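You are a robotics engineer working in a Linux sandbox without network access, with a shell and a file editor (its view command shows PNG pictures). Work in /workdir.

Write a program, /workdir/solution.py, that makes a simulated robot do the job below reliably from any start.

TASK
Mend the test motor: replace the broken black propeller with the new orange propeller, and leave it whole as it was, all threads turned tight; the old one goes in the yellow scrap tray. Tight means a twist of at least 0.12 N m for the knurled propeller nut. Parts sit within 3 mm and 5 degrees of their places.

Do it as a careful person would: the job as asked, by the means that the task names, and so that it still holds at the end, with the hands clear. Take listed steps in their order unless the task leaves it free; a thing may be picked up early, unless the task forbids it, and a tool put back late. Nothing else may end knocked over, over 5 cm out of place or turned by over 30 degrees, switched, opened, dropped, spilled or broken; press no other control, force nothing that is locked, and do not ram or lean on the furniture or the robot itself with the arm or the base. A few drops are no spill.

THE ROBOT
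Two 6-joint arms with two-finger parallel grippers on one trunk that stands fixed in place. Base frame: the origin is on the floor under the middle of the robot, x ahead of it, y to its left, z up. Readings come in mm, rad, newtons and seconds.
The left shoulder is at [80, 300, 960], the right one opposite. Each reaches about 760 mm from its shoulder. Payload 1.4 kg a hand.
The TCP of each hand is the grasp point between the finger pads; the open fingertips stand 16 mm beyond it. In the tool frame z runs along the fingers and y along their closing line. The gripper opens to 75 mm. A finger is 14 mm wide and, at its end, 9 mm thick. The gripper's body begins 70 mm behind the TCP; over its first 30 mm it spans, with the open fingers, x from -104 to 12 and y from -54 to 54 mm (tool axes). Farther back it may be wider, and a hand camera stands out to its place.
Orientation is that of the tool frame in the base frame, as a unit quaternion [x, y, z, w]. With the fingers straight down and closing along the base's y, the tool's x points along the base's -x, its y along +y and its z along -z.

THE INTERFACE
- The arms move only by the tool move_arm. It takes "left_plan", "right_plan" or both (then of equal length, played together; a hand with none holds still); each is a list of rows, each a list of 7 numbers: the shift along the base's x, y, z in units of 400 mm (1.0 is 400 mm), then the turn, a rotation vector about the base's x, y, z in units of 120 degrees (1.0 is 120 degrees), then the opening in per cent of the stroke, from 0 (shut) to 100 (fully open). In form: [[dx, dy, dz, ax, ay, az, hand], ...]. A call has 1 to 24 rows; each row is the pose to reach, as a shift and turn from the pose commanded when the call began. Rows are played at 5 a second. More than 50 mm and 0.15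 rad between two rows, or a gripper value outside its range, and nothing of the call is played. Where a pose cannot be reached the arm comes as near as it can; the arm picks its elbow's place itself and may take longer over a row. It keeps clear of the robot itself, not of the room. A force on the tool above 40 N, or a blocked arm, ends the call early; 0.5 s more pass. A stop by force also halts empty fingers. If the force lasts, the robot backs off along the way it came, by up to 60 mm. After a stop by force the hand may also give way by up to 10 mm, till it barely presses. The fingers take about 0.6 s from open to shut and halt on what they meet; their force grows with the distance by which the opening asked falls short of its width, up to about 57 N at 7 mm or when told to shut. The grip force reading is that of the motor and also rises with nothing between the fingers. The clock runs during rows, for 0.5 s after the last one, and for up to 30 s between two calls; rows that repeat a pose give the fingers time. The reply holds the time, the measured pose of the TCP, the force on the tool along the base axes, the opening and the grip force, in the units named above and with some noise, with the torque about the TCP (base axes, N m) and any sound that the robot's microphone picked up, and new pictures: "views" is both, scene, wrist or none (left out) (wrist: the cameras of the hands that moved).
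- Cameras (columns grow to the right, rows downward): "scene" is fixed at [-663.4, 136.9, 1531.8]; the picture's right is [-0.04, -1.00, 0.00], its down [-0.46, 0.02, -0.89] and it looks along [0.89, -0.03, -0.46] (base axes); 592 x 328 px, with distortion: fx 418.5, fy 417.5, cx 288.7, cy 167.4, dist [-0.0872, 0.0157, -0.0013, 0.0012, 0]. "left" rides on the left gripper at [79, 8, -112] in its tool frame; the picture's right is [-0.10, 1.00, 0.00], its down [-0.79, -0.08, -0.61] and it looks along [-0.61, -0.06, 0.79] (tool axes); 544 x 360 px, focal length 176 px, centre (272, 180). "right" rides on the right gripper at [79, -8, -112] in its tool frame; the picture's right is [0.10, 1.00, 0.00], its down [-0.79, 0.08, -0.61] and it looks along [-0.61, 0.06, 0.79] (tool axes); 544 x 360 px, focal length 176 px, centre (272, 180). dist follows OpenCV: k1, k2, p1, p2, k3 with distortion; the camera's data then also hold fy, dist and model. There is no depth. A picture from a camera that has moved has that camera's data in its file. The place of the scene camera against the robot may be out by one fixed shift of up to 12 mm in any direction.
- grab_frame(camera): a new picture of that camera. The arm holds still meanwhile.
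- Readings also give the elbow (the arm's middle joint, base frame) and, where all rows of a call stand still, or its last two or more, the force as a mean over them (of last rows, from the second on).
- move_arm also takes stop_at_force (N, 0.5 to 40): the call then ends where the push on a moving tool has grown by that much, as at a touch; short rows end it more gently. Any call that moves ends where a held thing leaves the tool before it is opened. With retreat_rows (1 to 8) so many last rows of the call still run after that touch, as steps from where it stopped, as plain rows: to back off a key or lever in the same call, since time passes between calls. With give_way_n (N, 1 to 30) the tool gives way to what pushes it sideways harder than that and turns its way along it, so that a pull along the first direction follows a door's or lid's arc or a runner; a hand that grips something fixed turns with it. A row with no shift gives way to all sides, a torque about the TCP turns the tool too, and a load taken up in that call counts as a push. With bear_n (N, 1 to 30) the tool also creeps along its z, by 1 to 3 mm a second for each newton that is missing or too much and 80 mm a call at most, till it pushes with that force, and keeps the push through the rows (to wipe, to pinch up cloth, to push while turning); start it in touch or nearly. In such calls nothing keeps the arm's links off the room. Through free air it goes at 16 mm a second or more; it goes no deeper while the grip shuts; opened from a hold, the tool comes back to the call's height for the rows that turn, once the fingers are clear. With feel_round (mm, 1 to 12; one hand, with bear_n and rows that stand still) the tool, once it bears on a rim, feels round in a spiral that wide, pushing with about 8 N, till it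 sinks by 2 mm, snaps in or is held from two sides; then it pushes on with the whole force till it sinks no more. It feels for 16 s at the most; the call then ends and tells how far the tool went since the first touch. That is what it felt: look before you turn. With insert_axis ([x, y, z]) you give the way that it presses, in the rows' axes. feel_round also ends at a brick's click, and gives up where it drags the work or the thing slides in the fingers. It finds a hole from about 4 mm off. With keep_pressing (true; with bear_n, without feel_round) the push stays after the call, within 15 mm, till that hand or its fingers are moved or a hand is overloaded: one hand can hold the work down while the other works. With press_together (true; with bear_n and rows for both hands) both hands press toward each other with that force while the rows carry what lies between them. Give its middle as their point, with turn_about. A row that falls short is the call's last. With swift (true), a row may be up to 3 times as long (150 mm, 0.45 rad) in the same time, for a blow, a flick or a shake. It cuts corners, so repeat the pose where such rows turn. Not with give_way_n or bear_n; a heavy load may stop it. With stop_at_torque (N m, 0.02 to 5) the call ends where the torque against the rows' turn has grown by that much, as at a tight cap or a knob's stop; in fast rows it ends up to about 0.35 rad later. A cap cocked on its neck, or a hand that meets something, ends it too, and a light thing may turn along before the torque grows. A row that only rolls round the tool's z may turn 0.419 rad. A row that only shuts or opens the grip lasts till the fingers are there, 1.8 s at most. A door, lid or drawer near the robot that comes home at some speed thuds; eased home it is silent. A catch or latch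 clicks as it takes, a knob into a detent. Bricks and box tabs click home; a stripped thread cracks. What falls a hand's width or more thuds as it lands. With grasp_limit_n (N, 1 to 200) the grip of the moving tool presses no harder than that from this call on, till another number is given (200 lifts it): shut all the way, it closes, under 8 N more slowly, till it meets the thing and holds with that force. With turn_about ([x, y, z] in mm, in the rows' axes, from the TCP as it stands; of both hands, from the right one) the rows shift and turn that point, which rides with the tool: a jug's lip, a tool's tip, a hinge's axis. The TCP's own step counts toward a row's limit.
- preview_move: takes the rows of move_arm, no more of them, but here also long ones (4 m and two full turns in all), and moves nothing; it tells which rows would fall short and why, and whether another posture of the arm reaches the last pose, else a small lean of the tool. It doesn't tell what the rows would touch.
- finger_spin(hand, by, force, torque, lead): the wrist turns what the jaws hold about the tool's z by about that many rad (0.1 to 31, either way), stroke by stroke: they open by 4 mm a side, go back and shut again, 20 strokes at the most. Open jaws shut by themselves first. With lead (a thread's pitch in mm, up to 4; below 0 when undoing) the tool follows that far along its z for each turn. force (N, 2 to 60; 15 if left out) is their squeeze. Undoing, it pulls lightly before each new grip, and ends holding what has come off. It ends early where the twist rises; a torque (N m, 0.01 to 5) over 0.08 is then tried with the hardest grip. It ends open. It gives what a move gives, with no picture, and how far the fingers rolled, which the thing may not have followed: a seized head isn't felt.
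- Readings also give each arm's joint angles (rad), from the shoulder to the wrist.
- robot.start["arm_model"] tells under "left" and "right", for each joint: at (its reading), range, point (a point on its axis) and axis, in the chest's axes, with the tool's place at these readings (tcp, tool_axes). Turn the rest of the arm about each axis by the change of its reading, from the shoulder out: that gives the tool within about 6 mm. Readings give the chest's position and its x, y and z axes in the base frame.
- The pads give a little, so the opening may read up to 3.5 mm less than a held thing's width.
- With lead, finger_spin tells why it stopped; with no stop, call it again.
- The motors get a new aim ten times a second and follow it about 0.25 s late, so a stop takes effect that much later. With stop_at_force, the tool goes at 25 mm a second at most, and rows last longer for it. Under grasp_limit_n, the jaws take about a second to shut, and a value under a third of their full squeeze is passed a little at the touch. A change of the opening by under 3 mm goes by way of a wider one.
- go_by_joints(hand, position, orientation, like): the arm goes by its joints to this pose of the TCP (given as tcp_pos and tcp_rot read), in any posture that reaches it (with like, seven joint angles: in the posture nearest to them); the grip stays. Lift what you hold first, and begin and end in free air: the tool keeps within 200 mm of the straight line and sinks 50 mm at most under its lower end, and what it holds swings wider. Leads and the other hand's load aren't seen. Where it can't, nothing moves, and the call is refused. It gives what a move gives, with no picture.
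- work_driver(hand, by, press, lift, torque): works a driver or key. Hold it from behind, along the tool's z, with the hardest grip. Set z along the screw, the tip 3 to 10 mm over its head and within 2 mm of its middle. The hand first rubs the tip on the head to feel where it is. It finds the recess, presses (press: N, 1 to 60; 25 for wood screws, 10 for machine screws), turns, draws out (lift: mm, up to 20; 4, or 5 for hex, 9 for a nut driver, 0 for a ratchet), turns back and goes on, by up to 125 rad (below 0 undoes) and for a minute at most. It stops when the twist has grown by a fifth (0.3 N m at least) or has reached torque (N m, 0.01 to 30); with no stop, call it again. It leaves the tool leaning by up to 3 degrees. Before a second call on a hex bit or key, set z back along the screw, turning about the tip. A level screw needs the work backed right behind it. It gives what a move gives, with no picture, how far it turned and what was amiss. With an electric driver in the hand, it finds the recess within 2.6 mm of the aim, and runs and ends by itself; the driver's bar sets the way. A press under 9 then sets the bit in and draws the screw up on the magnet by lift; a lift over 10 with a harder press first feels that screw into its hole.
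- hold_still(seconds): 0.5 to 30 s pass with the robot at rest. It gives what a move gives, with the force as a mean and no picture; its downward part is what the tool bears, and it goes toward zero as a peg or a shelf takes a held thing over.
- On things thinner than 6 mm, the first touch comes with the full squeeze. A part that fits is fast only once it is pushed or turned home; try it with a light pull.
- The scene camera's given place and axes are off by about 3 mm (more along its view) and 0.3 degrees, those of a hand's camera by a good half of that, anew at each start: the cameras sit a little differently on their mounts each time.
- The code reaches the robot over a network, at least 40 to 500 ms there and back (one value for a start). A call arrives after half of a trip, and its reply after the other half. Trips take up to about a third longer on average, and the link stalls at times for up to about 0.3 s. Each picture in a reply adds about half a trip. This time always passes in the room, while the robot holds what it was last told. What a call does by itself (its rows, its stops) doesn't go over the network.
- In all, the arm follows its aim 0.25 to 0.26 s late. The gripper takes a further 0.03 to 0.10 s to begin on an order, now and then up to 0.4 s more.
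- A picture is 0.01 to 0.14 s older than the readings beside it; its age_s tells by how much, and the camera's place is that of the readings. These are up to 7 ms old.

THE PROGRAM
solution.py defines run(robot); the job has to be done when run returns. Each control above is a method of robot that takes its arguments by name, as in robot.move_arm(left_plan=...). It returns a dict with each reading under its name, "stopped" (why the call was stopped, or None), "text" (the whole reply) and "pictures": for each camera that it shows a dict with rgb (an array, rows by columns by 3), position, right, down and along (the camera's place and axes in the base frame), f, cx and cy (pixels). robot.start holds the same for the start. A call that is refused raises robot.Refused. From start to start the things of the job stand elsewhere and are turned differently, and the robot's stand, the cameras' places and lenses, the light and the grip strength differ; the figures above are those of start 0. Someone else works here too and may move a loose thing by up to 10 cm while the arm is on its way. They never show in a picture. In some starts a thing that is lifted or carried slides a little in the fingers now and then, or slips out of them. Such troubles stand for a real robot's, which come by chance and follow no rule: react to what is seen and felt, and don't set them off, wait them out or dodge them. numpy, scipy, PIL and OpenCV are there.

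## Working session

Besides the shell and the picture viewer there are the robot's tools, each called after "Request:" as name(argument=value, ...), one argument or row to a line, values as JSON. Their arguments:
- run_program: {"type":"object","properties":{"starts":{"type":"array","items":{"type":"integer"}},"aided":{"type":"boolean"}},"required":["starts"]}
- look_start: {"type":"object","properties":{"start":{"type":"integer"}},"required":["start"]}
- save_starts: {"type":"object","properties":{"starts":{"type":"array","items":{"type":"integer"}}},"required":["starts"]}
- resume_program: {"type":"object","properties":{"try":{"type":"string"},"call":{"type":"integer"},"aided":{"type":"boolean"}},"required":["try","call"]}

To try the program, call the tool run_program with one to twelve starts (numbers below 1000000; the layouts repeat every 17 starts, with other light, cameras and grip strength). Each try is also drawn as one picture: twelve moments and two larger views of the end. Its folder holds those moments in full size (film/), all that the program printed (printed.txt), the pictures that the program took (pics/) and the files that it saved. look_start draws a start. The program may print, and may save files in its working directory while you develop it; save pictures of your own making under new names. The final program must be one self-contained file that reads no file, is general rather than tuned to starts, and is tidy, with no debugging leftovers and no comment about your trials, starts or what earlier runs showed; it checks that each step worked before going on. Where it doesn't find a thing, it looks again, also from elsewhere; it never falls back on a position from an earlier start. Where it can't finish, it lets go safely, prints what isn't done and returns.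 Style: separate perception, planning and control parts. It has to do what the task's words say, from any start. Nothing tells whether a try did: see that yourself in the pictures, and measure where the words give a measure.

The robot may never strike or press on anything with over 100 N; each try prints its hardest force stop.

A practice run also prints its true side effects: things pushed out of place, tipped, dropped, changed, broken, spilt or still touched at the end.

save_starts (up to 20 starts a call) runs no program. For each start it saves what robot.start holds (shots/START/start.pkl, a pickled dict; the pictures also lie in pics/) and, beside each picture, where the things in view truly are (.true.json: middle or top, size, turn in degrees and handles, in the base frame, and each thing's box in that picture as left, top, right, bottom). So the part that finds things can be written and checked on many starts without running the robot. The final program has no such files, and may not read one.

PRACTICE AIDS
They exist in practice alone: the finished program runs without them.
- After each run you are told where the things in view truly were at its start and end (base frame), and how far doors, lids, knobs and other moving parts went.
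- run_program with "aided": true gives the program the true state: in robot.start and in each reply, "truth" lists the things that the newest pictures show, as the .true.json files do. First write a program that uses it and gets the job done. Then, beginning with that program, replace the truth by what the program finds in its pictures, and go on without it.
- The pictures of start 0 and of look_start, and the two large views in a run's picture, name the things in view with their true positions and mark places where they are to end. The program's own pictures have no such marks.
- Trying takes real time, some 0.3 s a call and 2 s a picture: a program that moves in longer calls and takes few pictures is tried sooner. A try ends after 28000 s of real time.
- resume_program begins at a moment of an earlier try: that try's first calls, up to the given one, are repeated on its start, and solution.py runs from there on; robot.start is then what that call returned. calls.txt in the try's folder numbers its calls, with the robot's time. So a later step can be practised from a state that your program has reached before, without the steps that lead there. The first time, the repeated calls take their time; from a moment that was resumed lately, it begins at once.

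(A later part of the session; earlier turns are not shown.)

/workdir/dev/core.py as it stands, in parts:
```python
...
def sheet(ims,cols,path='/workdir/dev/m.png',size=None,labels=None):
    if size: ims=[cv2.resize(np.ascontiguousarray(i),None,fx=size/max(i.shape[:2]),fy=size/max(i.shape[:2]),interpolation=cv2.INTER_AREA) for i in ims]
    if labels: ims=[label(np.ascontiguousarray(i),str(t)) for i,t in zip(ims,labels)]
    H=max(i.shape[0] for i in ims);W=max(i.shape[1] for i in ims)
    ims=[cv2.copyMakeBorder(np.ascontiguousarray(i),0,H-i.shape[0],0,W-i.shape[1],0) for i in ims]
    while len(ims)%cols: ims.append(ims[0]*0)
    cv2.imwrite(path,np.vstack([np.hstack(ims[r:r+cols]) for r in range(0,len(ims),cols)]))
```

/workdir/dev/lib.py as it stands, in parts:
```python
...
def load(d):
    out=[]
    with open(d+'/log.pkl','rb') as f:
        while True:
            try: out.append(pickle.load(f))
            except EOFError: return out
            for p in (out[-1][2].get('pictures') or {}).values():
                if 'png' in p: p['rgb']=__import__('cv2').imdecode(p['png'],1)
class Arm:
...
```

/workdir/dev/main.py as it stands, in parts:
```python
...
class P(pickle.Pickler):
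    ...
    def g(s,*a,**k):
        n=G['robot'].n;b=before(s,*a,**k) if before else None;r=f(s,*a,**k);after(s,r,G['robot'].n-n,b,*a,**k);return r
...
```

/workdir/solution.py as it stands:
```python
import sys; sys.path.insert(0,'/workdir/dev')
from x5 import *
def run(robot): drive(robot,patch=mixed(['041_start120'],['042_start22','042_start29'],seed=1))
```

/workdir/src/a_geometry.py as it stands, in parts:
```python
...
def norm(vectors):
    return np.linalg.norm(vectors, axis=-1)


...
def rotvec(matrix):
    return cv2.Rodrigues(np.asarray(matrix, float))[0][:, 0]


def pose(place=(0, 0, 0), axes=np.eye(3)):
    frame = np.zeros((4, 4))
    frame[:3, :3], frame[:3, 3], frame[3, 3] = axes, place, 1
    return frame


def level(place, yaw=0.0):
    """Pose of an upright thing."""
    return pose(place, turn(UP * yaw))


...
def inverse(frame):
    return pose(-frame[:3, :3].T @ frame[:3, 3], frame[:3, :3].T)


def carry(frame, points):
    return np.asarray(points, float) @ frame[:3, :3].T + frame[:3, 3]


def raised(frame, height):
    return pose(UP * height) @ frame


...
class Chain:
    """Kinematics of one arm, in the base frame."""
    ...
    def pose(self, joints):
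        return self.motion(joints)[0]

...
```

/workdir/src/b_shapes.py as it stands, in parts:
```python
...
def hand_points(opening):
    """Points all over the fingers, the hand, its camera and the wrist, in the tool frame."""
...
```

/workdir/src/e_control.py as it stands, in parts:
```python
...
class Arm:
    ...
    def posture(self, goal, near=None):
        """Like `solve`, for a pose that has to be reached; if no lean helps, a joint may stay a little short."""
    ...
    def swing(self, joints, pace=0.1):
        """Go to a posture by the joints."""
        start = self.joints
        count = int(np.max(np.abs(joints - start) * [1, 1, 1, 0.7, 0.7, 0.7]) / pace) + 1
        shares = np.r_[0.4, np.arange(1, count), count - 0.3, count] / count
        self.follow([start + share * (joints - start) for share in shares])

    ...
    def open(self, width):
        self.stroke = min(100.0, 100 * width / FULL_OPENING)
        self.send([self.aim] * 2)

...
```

```bash
cd /workdir; cat > dev/x6.py <<'E'
from main import *
def run(robot):
  with open('out.txt','w') as f, contextlib.redirect_stdout(f):
    L=load('/workdir/runs/045_start43');arms={s:Arm(robot,s) for s in('left','right')};a=arms['left'];b=arms['right']
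    for arm in arms.values(): arm.swing(arm.posture(raised(arm.chain.pose(arm.chain.home),60)))
    def preview(qs):
        o=a.chain.pose(a.aim);rows=[]
        for q in qs:
            fr=a.chain.pose(np.array(q));rows.append([*(fr-o)[:3,3]/400,*rotvec(fr[:3,:3]@o[:3,:3].T)/np.radians(120),100])
        r=robot.preview_move(left_plan=np.array(rows).tolist());print(r['text'] if isinstance(r,dict) else r)
    Q=[[1.03,.98,.61,1.32,1.56,-.21],[1.016,1.22,.595,1.267,1.555,-.21],[1.03,1.28,.66,1.13,1.56,-.21],[1.03,1.24,.53,1.23,1.57,-.21]]
    sg=np.sign(L[290][2]['left_joint angles'][0]);print(L[290][2]['left_joint angles'],L[290][2]['left_elbow'],L[290][2]['right_tcp_pos'],a.chain.axes[0])
    preview(Q)
    b.swing(b.posture(level([300,-400,946])@pose((0,0,0),b.chain.pose(b.chain.home)[:3,:3])));print('moved',b.reply['right_tcp_pos'])
    preview(Q)
E
cp solution.py /tmp/stub5.py; printf "import sys; sys.path.insert(0,'/workdir/dev')\nfrom x6 import run\n" > solution.py
cd dev; python - <<'E'
from core import *
for run,c in(('045_start45',562),('045_start29',281),('045_start29',284)):
    L=load('../runs/'+run);side='left' if 'left_plan' in L[c][1] else 'right';ch=Chain(L[0][2],side);r=L[c][2];q=np.array(r[side+'_joint angles'])[Chain.JOINTS];T=ch.pose(q)
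    print(run,c,q,T[:3,3],[l for l in r['text'].split('\n') if 'leant' in l]);TT={}
    for n,k,rr in L[:c+1]:
        for t in rr.get('truth') or []: TT[t['name']]=t
    P=carry(T,hand_points(50))
    for n,t in TT.items():
        if 'size' in t and 'centre' in t:
            s=np.array(t['size'])/2;d=np.abs(carry(inverse(level(t['centre'],np.radians(t['yaw']))),P))-s;g=norm(np.maximum(d,0))+np.minimum(d.max(1),0)
            if g.min()<40: print('   ',n,t['centre'],t['size'],round(g.min()),hand_points(50)[g.argmin()])
E
```

```text
045_start45 562 [ 0.62  0.71  1.91  0.68  2.16 -1.16] [ 392.64 -218.1   791.57] ['the right forearm leant on something, up to 27 N']
    orange propeller [449.0, -60.0, 843.0] [203.0, 19.0, 11.0] 11 [-17.   -54.   -61.33]
    red nose cone [391.0, -229.0, 755.0] [35.0, 33.0, 42.0] 2 [-4. 25. 17.]
045_start29 281 [-0.01  1.15  0.96  1.45  1.24  0.51] [436.17 230.69 802.85] ['the left forearm leant on something, up to 4 N']
    red nose cone [361.0, 264.0, 761.0] [35.0, 33.0, 42.0] 36 [ 6. 27. 17.]
    propeller leaflet [550.0, 413.0, 873.0] [420.0, 193.0, 265.0] -77 [ -99.   55. -196.]
    knurled propeller nut [420.0, 222.0, 746.0] [24.0, 23.0, 12.0] 35 [-4. 25. 17.]
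045_start29 284 [0.01 1.16 1.06 1.34 1.25 0.52] [424.97 224.48 774.88] ['the left forearm leant on something, up to 7 N']
    red nose cone [361.0, 264.0, 761.0] [35.0, 33.0, 42.0] 25 [ 6. 27. 17.]
    propeller leaflet [551.0, 414.0, 873.0] [420.0, 193.0, 265.0] -77 [ -99.   55. -238.]
    knurled propeller nut [420.0, 222.0, 746.0] [24.0, 23.0, 12.0] 9 [-4. 25. 17.]
```

Request:
run_program(
  starts=[43],
  aided=true,
)

```text
start 43: the program ran to its end; ended at 6 s after 5 calls; force stops 0; side effects: none; picture: runs/046_start43/film.png
truly, at the start (base frame, mm): orange propeller middle [553.0, -89.0, 771.0], turned -112.0 degrees; red nose cone middle [400.0, 40.0, 871.0], turned -90.0 degrees; broken black propeller middle [400.0, 50.0, 843.0], turned -90.0 degrees; scrap tray top [450.0, 250.0, 744.0], turned -90.0 degrees; plywood deck middle [375.0, -370.0, 781.0], turned -90.0 degrees; yellow scrap tray middle [450.0, 250.0, 755.0], turned -90.0 degrees; green servo middle [505.0, -300.0, 763.0], turned -88.0 degrees; red servo middle [505.0, -360.0, 763.0], turned -86.0 degrees; yellow servo middle [505.0, -240.0, 763.0], turned -93.0 degrees; white servo horn middle [590.0, -300.0, 757.0], turned -90.0 degrees; white servo horn middle [590.0, -355.0, 757.0], turned -90.0 degrees; white servo horn middle [590.0, -245.0, 757.0], turned -90.0 degrees; horn holder middle [590.0, -300.0, 748.0], turned -90.0 degrees; black clamp strap middle [545.0, -460.0, 747.0], turned -87.0 degrees; grey receiver middle [410.0, -545.0, 752.0], turned -94.0 degrees; blue radio battery middle [340.0, -545.0, 752.0], turned -85.0 degrees
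truly, at the end (base frame, mm): orange propeller middle [553.0, -89.0, 771.0], turned -112.0 degrees; red nose cone middle [400.0, 40.0, 871.0], turned -90.0 degrees; broken black propeller middle [400.0, 50.0, 843.0], turned -90.0 degrees; scrap tray top [450.0, 250.0, 744.0], turned -90.0 degrees; plywood deck middle [375.0, -370.0, 781.0], turned -90.0 degrees; yellow scrap tray middle [450.0, 250.0, 755.0], turned -90.0 degrees; blue radio battery middle [340.0, -545.0, 752.0], turned -85.0 degrees; grey receiver middle [410.0, -545.0, 752.0], turned -94.0 degrees; red servo middle [505.0, -360.0, 763.0], turned -86.0 degrees; green servo middle [505.0, -300.0, 763.0], turned -88.0 degrees; yellow servo middle [505.0, -240.0, 763.0], turned -93.0 degrees; black clamp strap middle [545.0, -460.0, 747.0], turned -87.0 degrees; white servo horn middle [590.0, -355.0, 757.0], turned -90.0 degrees; white servo horn middle [590.0, -300.0, 757.0], turned -90.0 degrees; horn holder middle [590.0, -300.0, 748.0], turned -90.0 degrees; white servo horn middle [590.0, -245.0, 757.0], turned -90.0 degrees
```

```bash
cd /workdir; cat runs/046_start43/out.txt | cut -c1-400; cat runs/046_start43/printed.txt | tail -5
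```

```text
[1.031, 1.154, 0.0, 0.611, 1.258, 1.56, -0.208] [195.9, 72.8, 1066.7] [397.1, -300.3, 951.0] [ 0.  0. -1.]
left hand would fall short: row 4 (row 4: the arm would meet the other arm; short by 32.0 mm and 0.035 rad; no clear posture reaches the last pose from here; it does with the tool turned by [0.087, -0.244, 0.035] rad about the base axes)
moved [298.7, -398.6, 944.4]
every row is in reach
```

```bash
cd /workdir/dev; python - <<'E'
from core import *
import glob,json
ims=[];lab=[];seen=set()
for run in sorted(glob.glob('../runs/04[245]_start*')):
    n=int(run.split('start')[1])%17
    if n in seen: continue
    seen.add(n);im=cv2.imread(run+'/pics/000_scene.png');J=json.load(open(run+'/pics/000_scene.json'))
    C=np.c_[J['right'],J['down'],J['along']]
    for s in(1,-1):
        for p in ([300,400*s,946],[300,400*s,740],[300,400*s,0]):
            v=(np.array(p)-J['position'])@C;u=v[:2]/v[2]*J.get('f',J.get('fx'))+[J['cx'],J['cy']];cv2.circle(im,tuple(u.astype(int)),4,(0,0,255),-1)
    ims.append(im);lab.append(n)
sheet(ims,4,size=400,labels=lab);print(lab)
E
```

```text
[0, 1, 2, 3, 4, 5, 6, 7, 8, 9, 10, 12, 11, 13, 14, 15, 16]
```

View /workdir/dev/m.png

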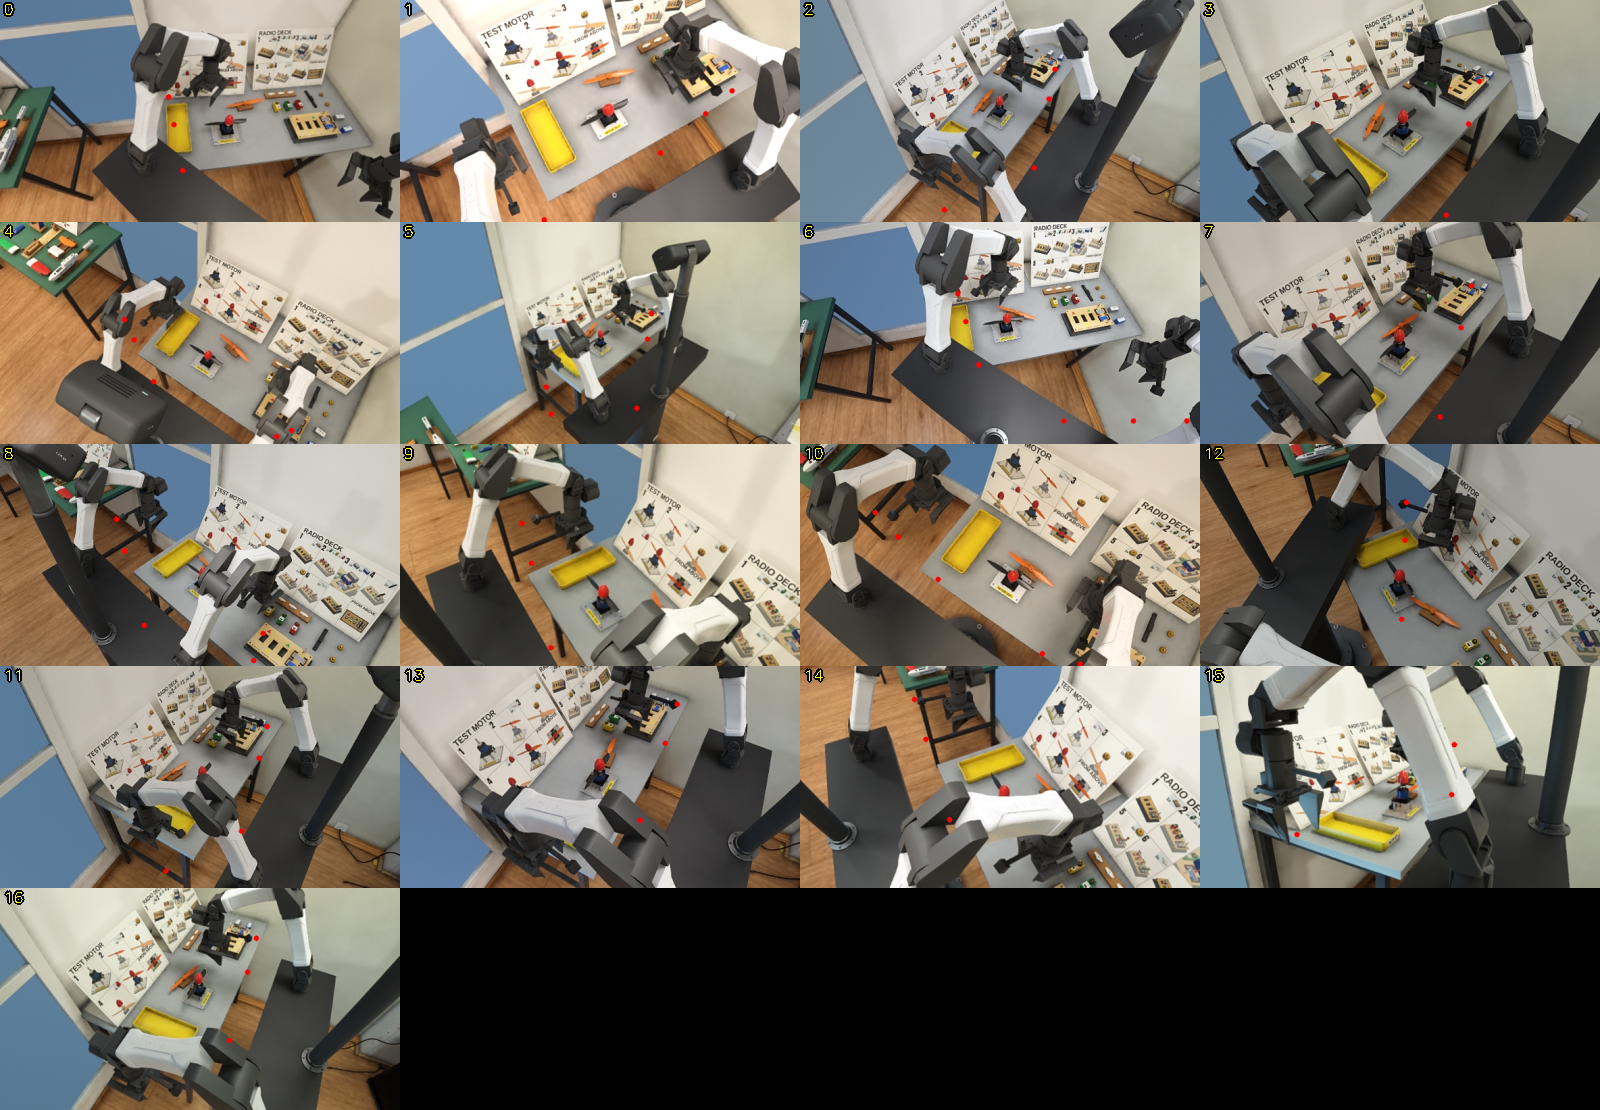

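```bash
cd /workdir/dev; python - <<'E'
from core import *
L=load('../runs/045_start44');ims=[]
for i in range(228,262):
    n,kw,r=L[i]
    if kw.get('views'): ims.append(r['pictures']['right']['rgb'][20:260,120:430,::-1])
sheet([cv2.resize(i,None,fx=2,fy=2,interpolation=cv2.INTER_CUBIC) for i in ims[:4]],2)
E
```

```text
(no output)
```

View /workdir/dev/m.png

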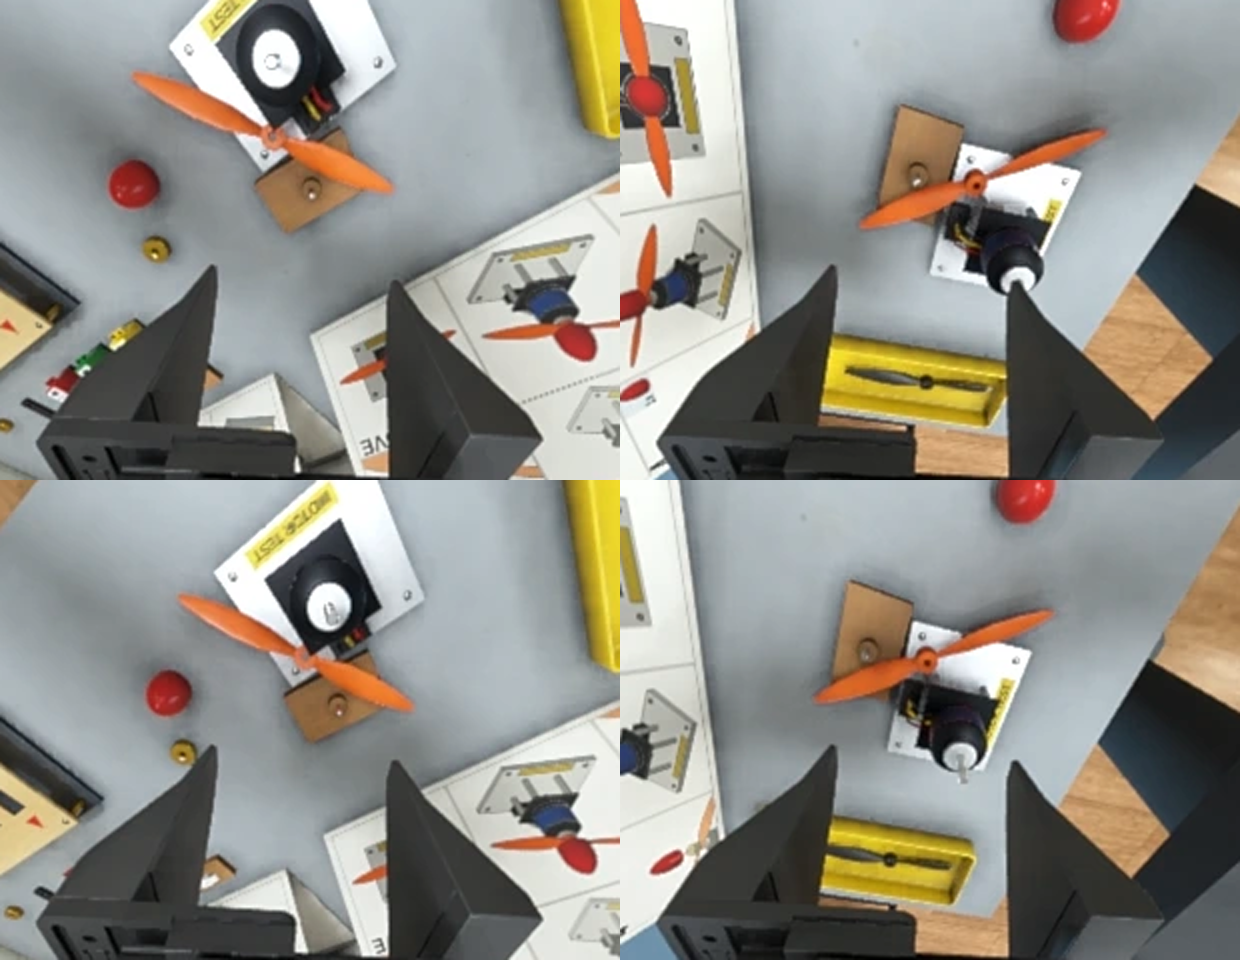

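```bash
cd /workdir; wc -l src/*.py; cat src/e_control.py
```

```text
  165 src/a_geometry.py
  161 src/b_shapes.py
  496 src/c_perception.py
  302 src/d_planning.py
  267 src/e_control.py
  662 src/f_job.py
 2053 total


# =============================================================================
# Control
# =============================================================================

class Trouble(Exception):
    """A step of the job could not be done."""


class Arm:
    """Moves one arm in the calibrated frame, making up for the friction of its joints.

    A joint comes to rest short of its aim by `band` on the side it came from, and
    off by a slowly changing `bias`; both are learned from the moves in free air.
    """

    STIFFNESS = np.array([80, 80, 80, 10, 10, 10.0])
    BACKLASH = np.array([0.002, 0, 0, 0, 0, 0])
    LEAST_BEND = 0.48
    ROW_SHIFT, ROW_TURN, MOST_ROWS = 48.0, 0.145, 24

    def __init__(self, robot, side):
        self.robot, self.side = robot, side
        self.chain = Chain(robot.start, side)
        picture = robot.start["pictures"][side]
        given = inverse(self.chain.pose(self.chain.home)) @ camera_pose(picture)
        self.mount = measure_mount(picture, given, side, robot.start[side + "_opening"])
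        self.calibration = Calibration(self.chain, self.mount)
        self.aim, self.bias, self.lean = self.chain.home, np.zeros(6), np.zeros(6)
        self.motors, self.slack = self.chain.home, np.zeros(6)
        self.band = np.array([6, 12, 11, 7, 6, 7]) * 1e-3
        self.wrist_stop = np.inf
        self.stroke, self.sounds = 100.0, ""
        self.read(robot.start)

    # ---- readings

    def read(self, reply):
        """Take in a reply; the rounded joint angles are sharpened by the TCP's reading."""
        self.reply = reply
        self.sounds += str(reply.get("heard", ""))
        motors = np.array(reply[self.side + "_joint angles"])[Chain.JOINTS]
        tool, jacobian = self.chain.motion(motors)
        shift, miss = jacobian[:3], reply[self.side + "_tcp_pos"] - tool[:3, 3]
        motors += shift.T @ np.linalg.solve(shift @ shift.T + 200 ** 2 * np.eye(3), miss)
        self.slack = np.clip(self.slack + motors - self.motors, -self.BACKLASH, self.BACKLASH)
        self.motors = motors

    @property
    def joints(self):
        return self.motors - self.slack

    @property
    def tool(self):
        return self.calibration.tool(self.joints)

    @property
    def opening(self):
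        return self.reply[self.side + "_opening"]

    @property
    def twist(self):
        """The torque that the tool bears about the vertical, in N m."""
        return self.reply[self.side + "_moment"][2]

    @property
    def shoulder(self):
        return carry(self.calibration.base, self.chain.points[0])

    def outward(self, place):
        """The level direction from the shoulder to a place."""
        return unit((np.asarray(place) - self.shoulder) * [1, 1, 0])

    def leaned(self, tool, angle):
        """A tool pose with the fingers swung away from the shoulder."""
        return pose(tool[:3, 3], turn(np.cross(self.outward(tool[:3, 3]), UP) * angle) @ tool[:3, :3])

    @property
    def limits(self):
        """The range of each joint's readings. A joint that reads too low meets its upper stop sooner."""
        limits = self.chain.limits
        lower, upper = (limits - 1.5 * self.calibration.offsets[:, None]).T
        upper[3] = min(upper[3], self.wrist_stop)
        return np.maximum(lower, limits[:, 0]), np.minimum(upper, limits[:, 1])

    def margin(self, joints):
        """How far the joints are from their stops; an elbow that is nearly straight counts as at its stop."""
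        lower, upper = self.limits
        return min((joints - lower).min(), (upper - joints).min(), 0.3 * (joints[2] - self.LEAST_BEND) + 0.02)

    def solve(self, goal, near=None, lean=0.9, margin=0.025):
        """The joint readings for a pose, leaned by as little as it takes and `lean` at most, or None."""
        near, angle = self.chain.home if near is None else near, 0.0
        while angle <= lean:
            joints = self.calibration.joints(self.leaned(goal, angle), near)
            lack = 0.2 if joints is None else margin - self.margin(joints)
            if lack <= 0:
                return joints
            angle += np.clip(0.4 * lack, 0.003, 0.08)
            near = near if joints is None or lack > 1 else joints
        return None

    def posture(self, goal, near=None):
        """Like `solve`, for a pose that has to be reached; if no lean helps, a joint may stay a little short."""
        joints = self.solve(goal, near)
        if joints is not None:
            return joints
        joints = self.solve(goal, near, margin=-0.15)
        if joints is None or joints[2] < self.LEAST_BEND - 0.03:
            raise Trouble("a pose is out of reach")
        lower, upper = self.limits
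        return np.clip(joints, lower + 0.02, upper - 0.02)

    # ---- commands

    def send(self, aims, **options):
        """Play a list of joint aims, in as many rows and calls as they need."""
        frames, postures = [self.chain.pose(self.aim)], [self.aim]
        for aim in aims:
            aim = np.clip(aim, self.chain.limits[:, 0] + 0.005, self.chain.limits[:, 1] - 0.005)
            step, last = twist(inverse(frames[-1]) @ self.chain.pose(aim)), postures[-1]
            count = int(max(norm(step[:3]) / self.ROW_SHIFT, norm(step[3:]) / self.ROW_TURN) * 1.02) + 1
            for share in np.arange(1, count + 1) / count:
                postures.append(last + share * (aim - last))
                frames.append(self.chain.pose(postures[-1]))
        for first in range(0, len(frames) - 1, self.MOST_ROWS):
            origin, *batch = frames[first:first + self.MOST_ROWS + 1]
            rows = [[*(frame - origin)[:3, 3] / 400,
                     *rotvec(frame[:3, :3] @ origin[:3, :3].T) / np.radians(120), self.stroke]
                    for frame in batch]
            try:
                self.read(self.robot.move_arm(**{self.side + "_plan": np.array(rows).tolist()}, **options))
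            except self.robot.Refused as refusal:
                raise Trouble(f"a move was refused ({refusal})") from None
            self.aim = postures[first + len(batch)]
            if self.reply["stopped"]:
                self.aim, self.lean = self.joints + self.bias, np.zeros(6)
                raise Trouble(f"the arm was stopped ({self.reply['stopped']})")

    def follow(self, path, free=True, load=np.zeros(6), **options):
        """Pass through a list of joint readings; `load` is a joint torque to add on top."""
        aims, last = [], self.joints
        for joints in path:
            moving = np.abs(joints - last) > 0.0007
            self.lean = np.where(moving, np.sign(joints - last), self.lean)
            last = np.where(moving, joints, last)
            aims.append(joints + self.bias + self.band * self.lean + load / self.STIFFNESS)
        before = self.joints
        self.send(aims + aims[-1:], **options)
        swept = np.ptp([before, *path], axis=0) > 0.01
        self.slack = np.where(swept, self.BACKLASH * self.lean, self.slack)
        if free:
            self.learn(before, path[-1])

    def learn(self, start, goal):
        """Draw conclusions from how far short of its goal a move through free air has ended."""
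        short = goal - self.joints
        if self.joints[3] > 1.25 and short[3] > 0.05 and np.abs(short[:3]).max() < 0.04:
            self.wrist_stop = self.joints[3]
            self.relax()
        elif norm((self.chain.pose(goal) - self.chain.pose(self.joints))[:3, 3]) > 22:
            self.relax()
            raise Trouble("the hand has run into something")
        else:
            short, moved = np.clip(short, -0.015, 0.015), np.abs(self.joints - start) > 0.003
            self.bias = self.bias + 0.35 * short
            self.band = np.clip(self.band + 0.15 * moved * short * self.lean, 0.002, 0.025)

    def trace(self, course, count):
        """Joint readings along a course, a function from 0..1 to poses, easing in and out."""
        shares = np.arange(1, count + 1) / count
        if count > 2:
            shares = np.r_[shares[0] / 2, shares[:-1], 1 - shares[0] / 3, 1]
        path = [self.joints]
        for share in shares:
            path.append(self.posture(course(share), path[-1]))
        return path[1:]

    def move(self, goal, step=25.0, **options):
        """Go straight to a pose, by `step` a row."""
        start = self.tool
        count = int(max(norm((goal - start)[:3, 3]) / step, angle_between(start, goal) / 0.13)) + 1
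        self.follow(self.trace(lambda share: between(start, goal, share), count), **options)

    def screw(self, start, angle, rise, **options):
        """From the pose `start`, turn about the shaft while rising. Gives the pose aimed at."""
        def course(share):
            return level(UP * rise * share, angle * share) @ start
        self.follow(self.trace(course, int(abs(angle) / 0.13) + 1), **options)
        return course(1)

    def swing(self, joints, pace=0.1):
        """Go to a posture by the joints."""
        start = self.joints
        count = int(np.max(np.abs(joints - start) * [1, 1, 1, 0.7, 0.7, 0.7]) / pace) + 1
        shares = np.r_[0.4, np.arange(1, count), count - 0.3, count] / count
        self.follow([start + share * (joints - start) for share in shares])

    def settle(self, goal, point=(0, 0, 0), across=0.5, along=1.2, askew=0.02, tries=25):
        """Bring a point that rides with the tool to where it is at `goal`, with the lightest joints that can."""
        axes = self.calibration.tool(self.posture(goal, self.joints))[:3, :3]
        limits, bias = np.array([across, across, along, askew, askew, askew]), self.bias
        for _ in range(tries):
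            if np.abs(self.bias - bias).max() > 0.025:
                self.bias = bias
                self.relax()
                break
            tool = self.tool
            miss = np.r_[carry(goal, point) - carry(tool, point), rotvec(axes @ tool[:3, :3].T)] / limits
            if max(norm(miss[:2]), abs(miss[2]), norm(miss[3:])) < 1 and not self.lean[1]:
                return True
            slopes = self.calibration.slopes(self.joints)[:, :6]
            slopes[:3] += np.cross(slopes[3:].T, carry(tool, point)).T
            slopes /= limits[:, None]
            for movers in ([3, 4, 5], [0, 3, 4, 5], [2, 3, 4, 5], [0, 2, 3, 4, 5], [0, 1, 2, 3, 4, 5]):
                joints = self.joints.copy()
                joints[movers] += np.linalg.lstsq(slopes[:, movers], miss, rcond=None)[0]
                if norm(miss - slopes @ (joints - self.joints)) < 0.8 and self.margin(joints) > 0.01:
                    break
            self.lean = np.zeros(6)
            self.follow([joints])
        return False

    def torques(self, force=(0, 0, 0), moment=(0, 0, 0)):
        """The joint torques with which the tool exerts a force (N) and a moment (N m)."""
        jacobian = self.chain.motion(self.joints + self.calibration.offsets)[1]
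        axes = self.calibration.base[:3, :3].T
        return jacobian[:3].T @ axes @ force / 1000 + jacobian[3:].T @ axes @ moment

    def heard(self, sound):
        """Whether a sound was picked up since the last asking."""
        sounds, self.sounds = self.sounds, ""
        return sound in sounds

    def relax(self):
        """Stop pushing on anything."""
        self.lean = np.zeros(6)
        self.follow([self.joints], free=False)

    def regain(self):
        """Rows count from the commanded pose, which is unsure after a stop. Set it anew, in free air."""
        tool = self.chain.pose(self.joints)
        with suppress(self.robot.Refused):
            self.read(self.robot.go_by_joints(hand=self.side, position=tool[:3, 3].tolist(),
                                              orientation=Rotation.from_matrix(tool[:3, :3]).as_quat().tolist(),
                                              like=np.insert(self.joints, 2, 0).tolist()))
            self.aim, self.bias, self.lean = self.joints, np.zeros(6), np.zeros(6)

    def open(self, width):
        self.stroke = min(100.0, 100 * width / FULL_OPENING)
        self.send([self.aim] * 2)

    def shut(self, force):
        self.stroke = 0.0
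        self.send([self.aim] * 2, grasp_limit_n=force)

    def snapshot(self):
        """A picture from the hand, once it is at rest."""
        for _ in range(4):
            before = self.joints
            self.send([self.aim], views="wrist")
            if np.abs(self.joints - before).max() < 0.008:
                break
        view = View(self.reply["pictures"][self.side], self.tool @ self.mount)
        view.hide_hand(self.tool, self.side, self.opening)
        return view
```

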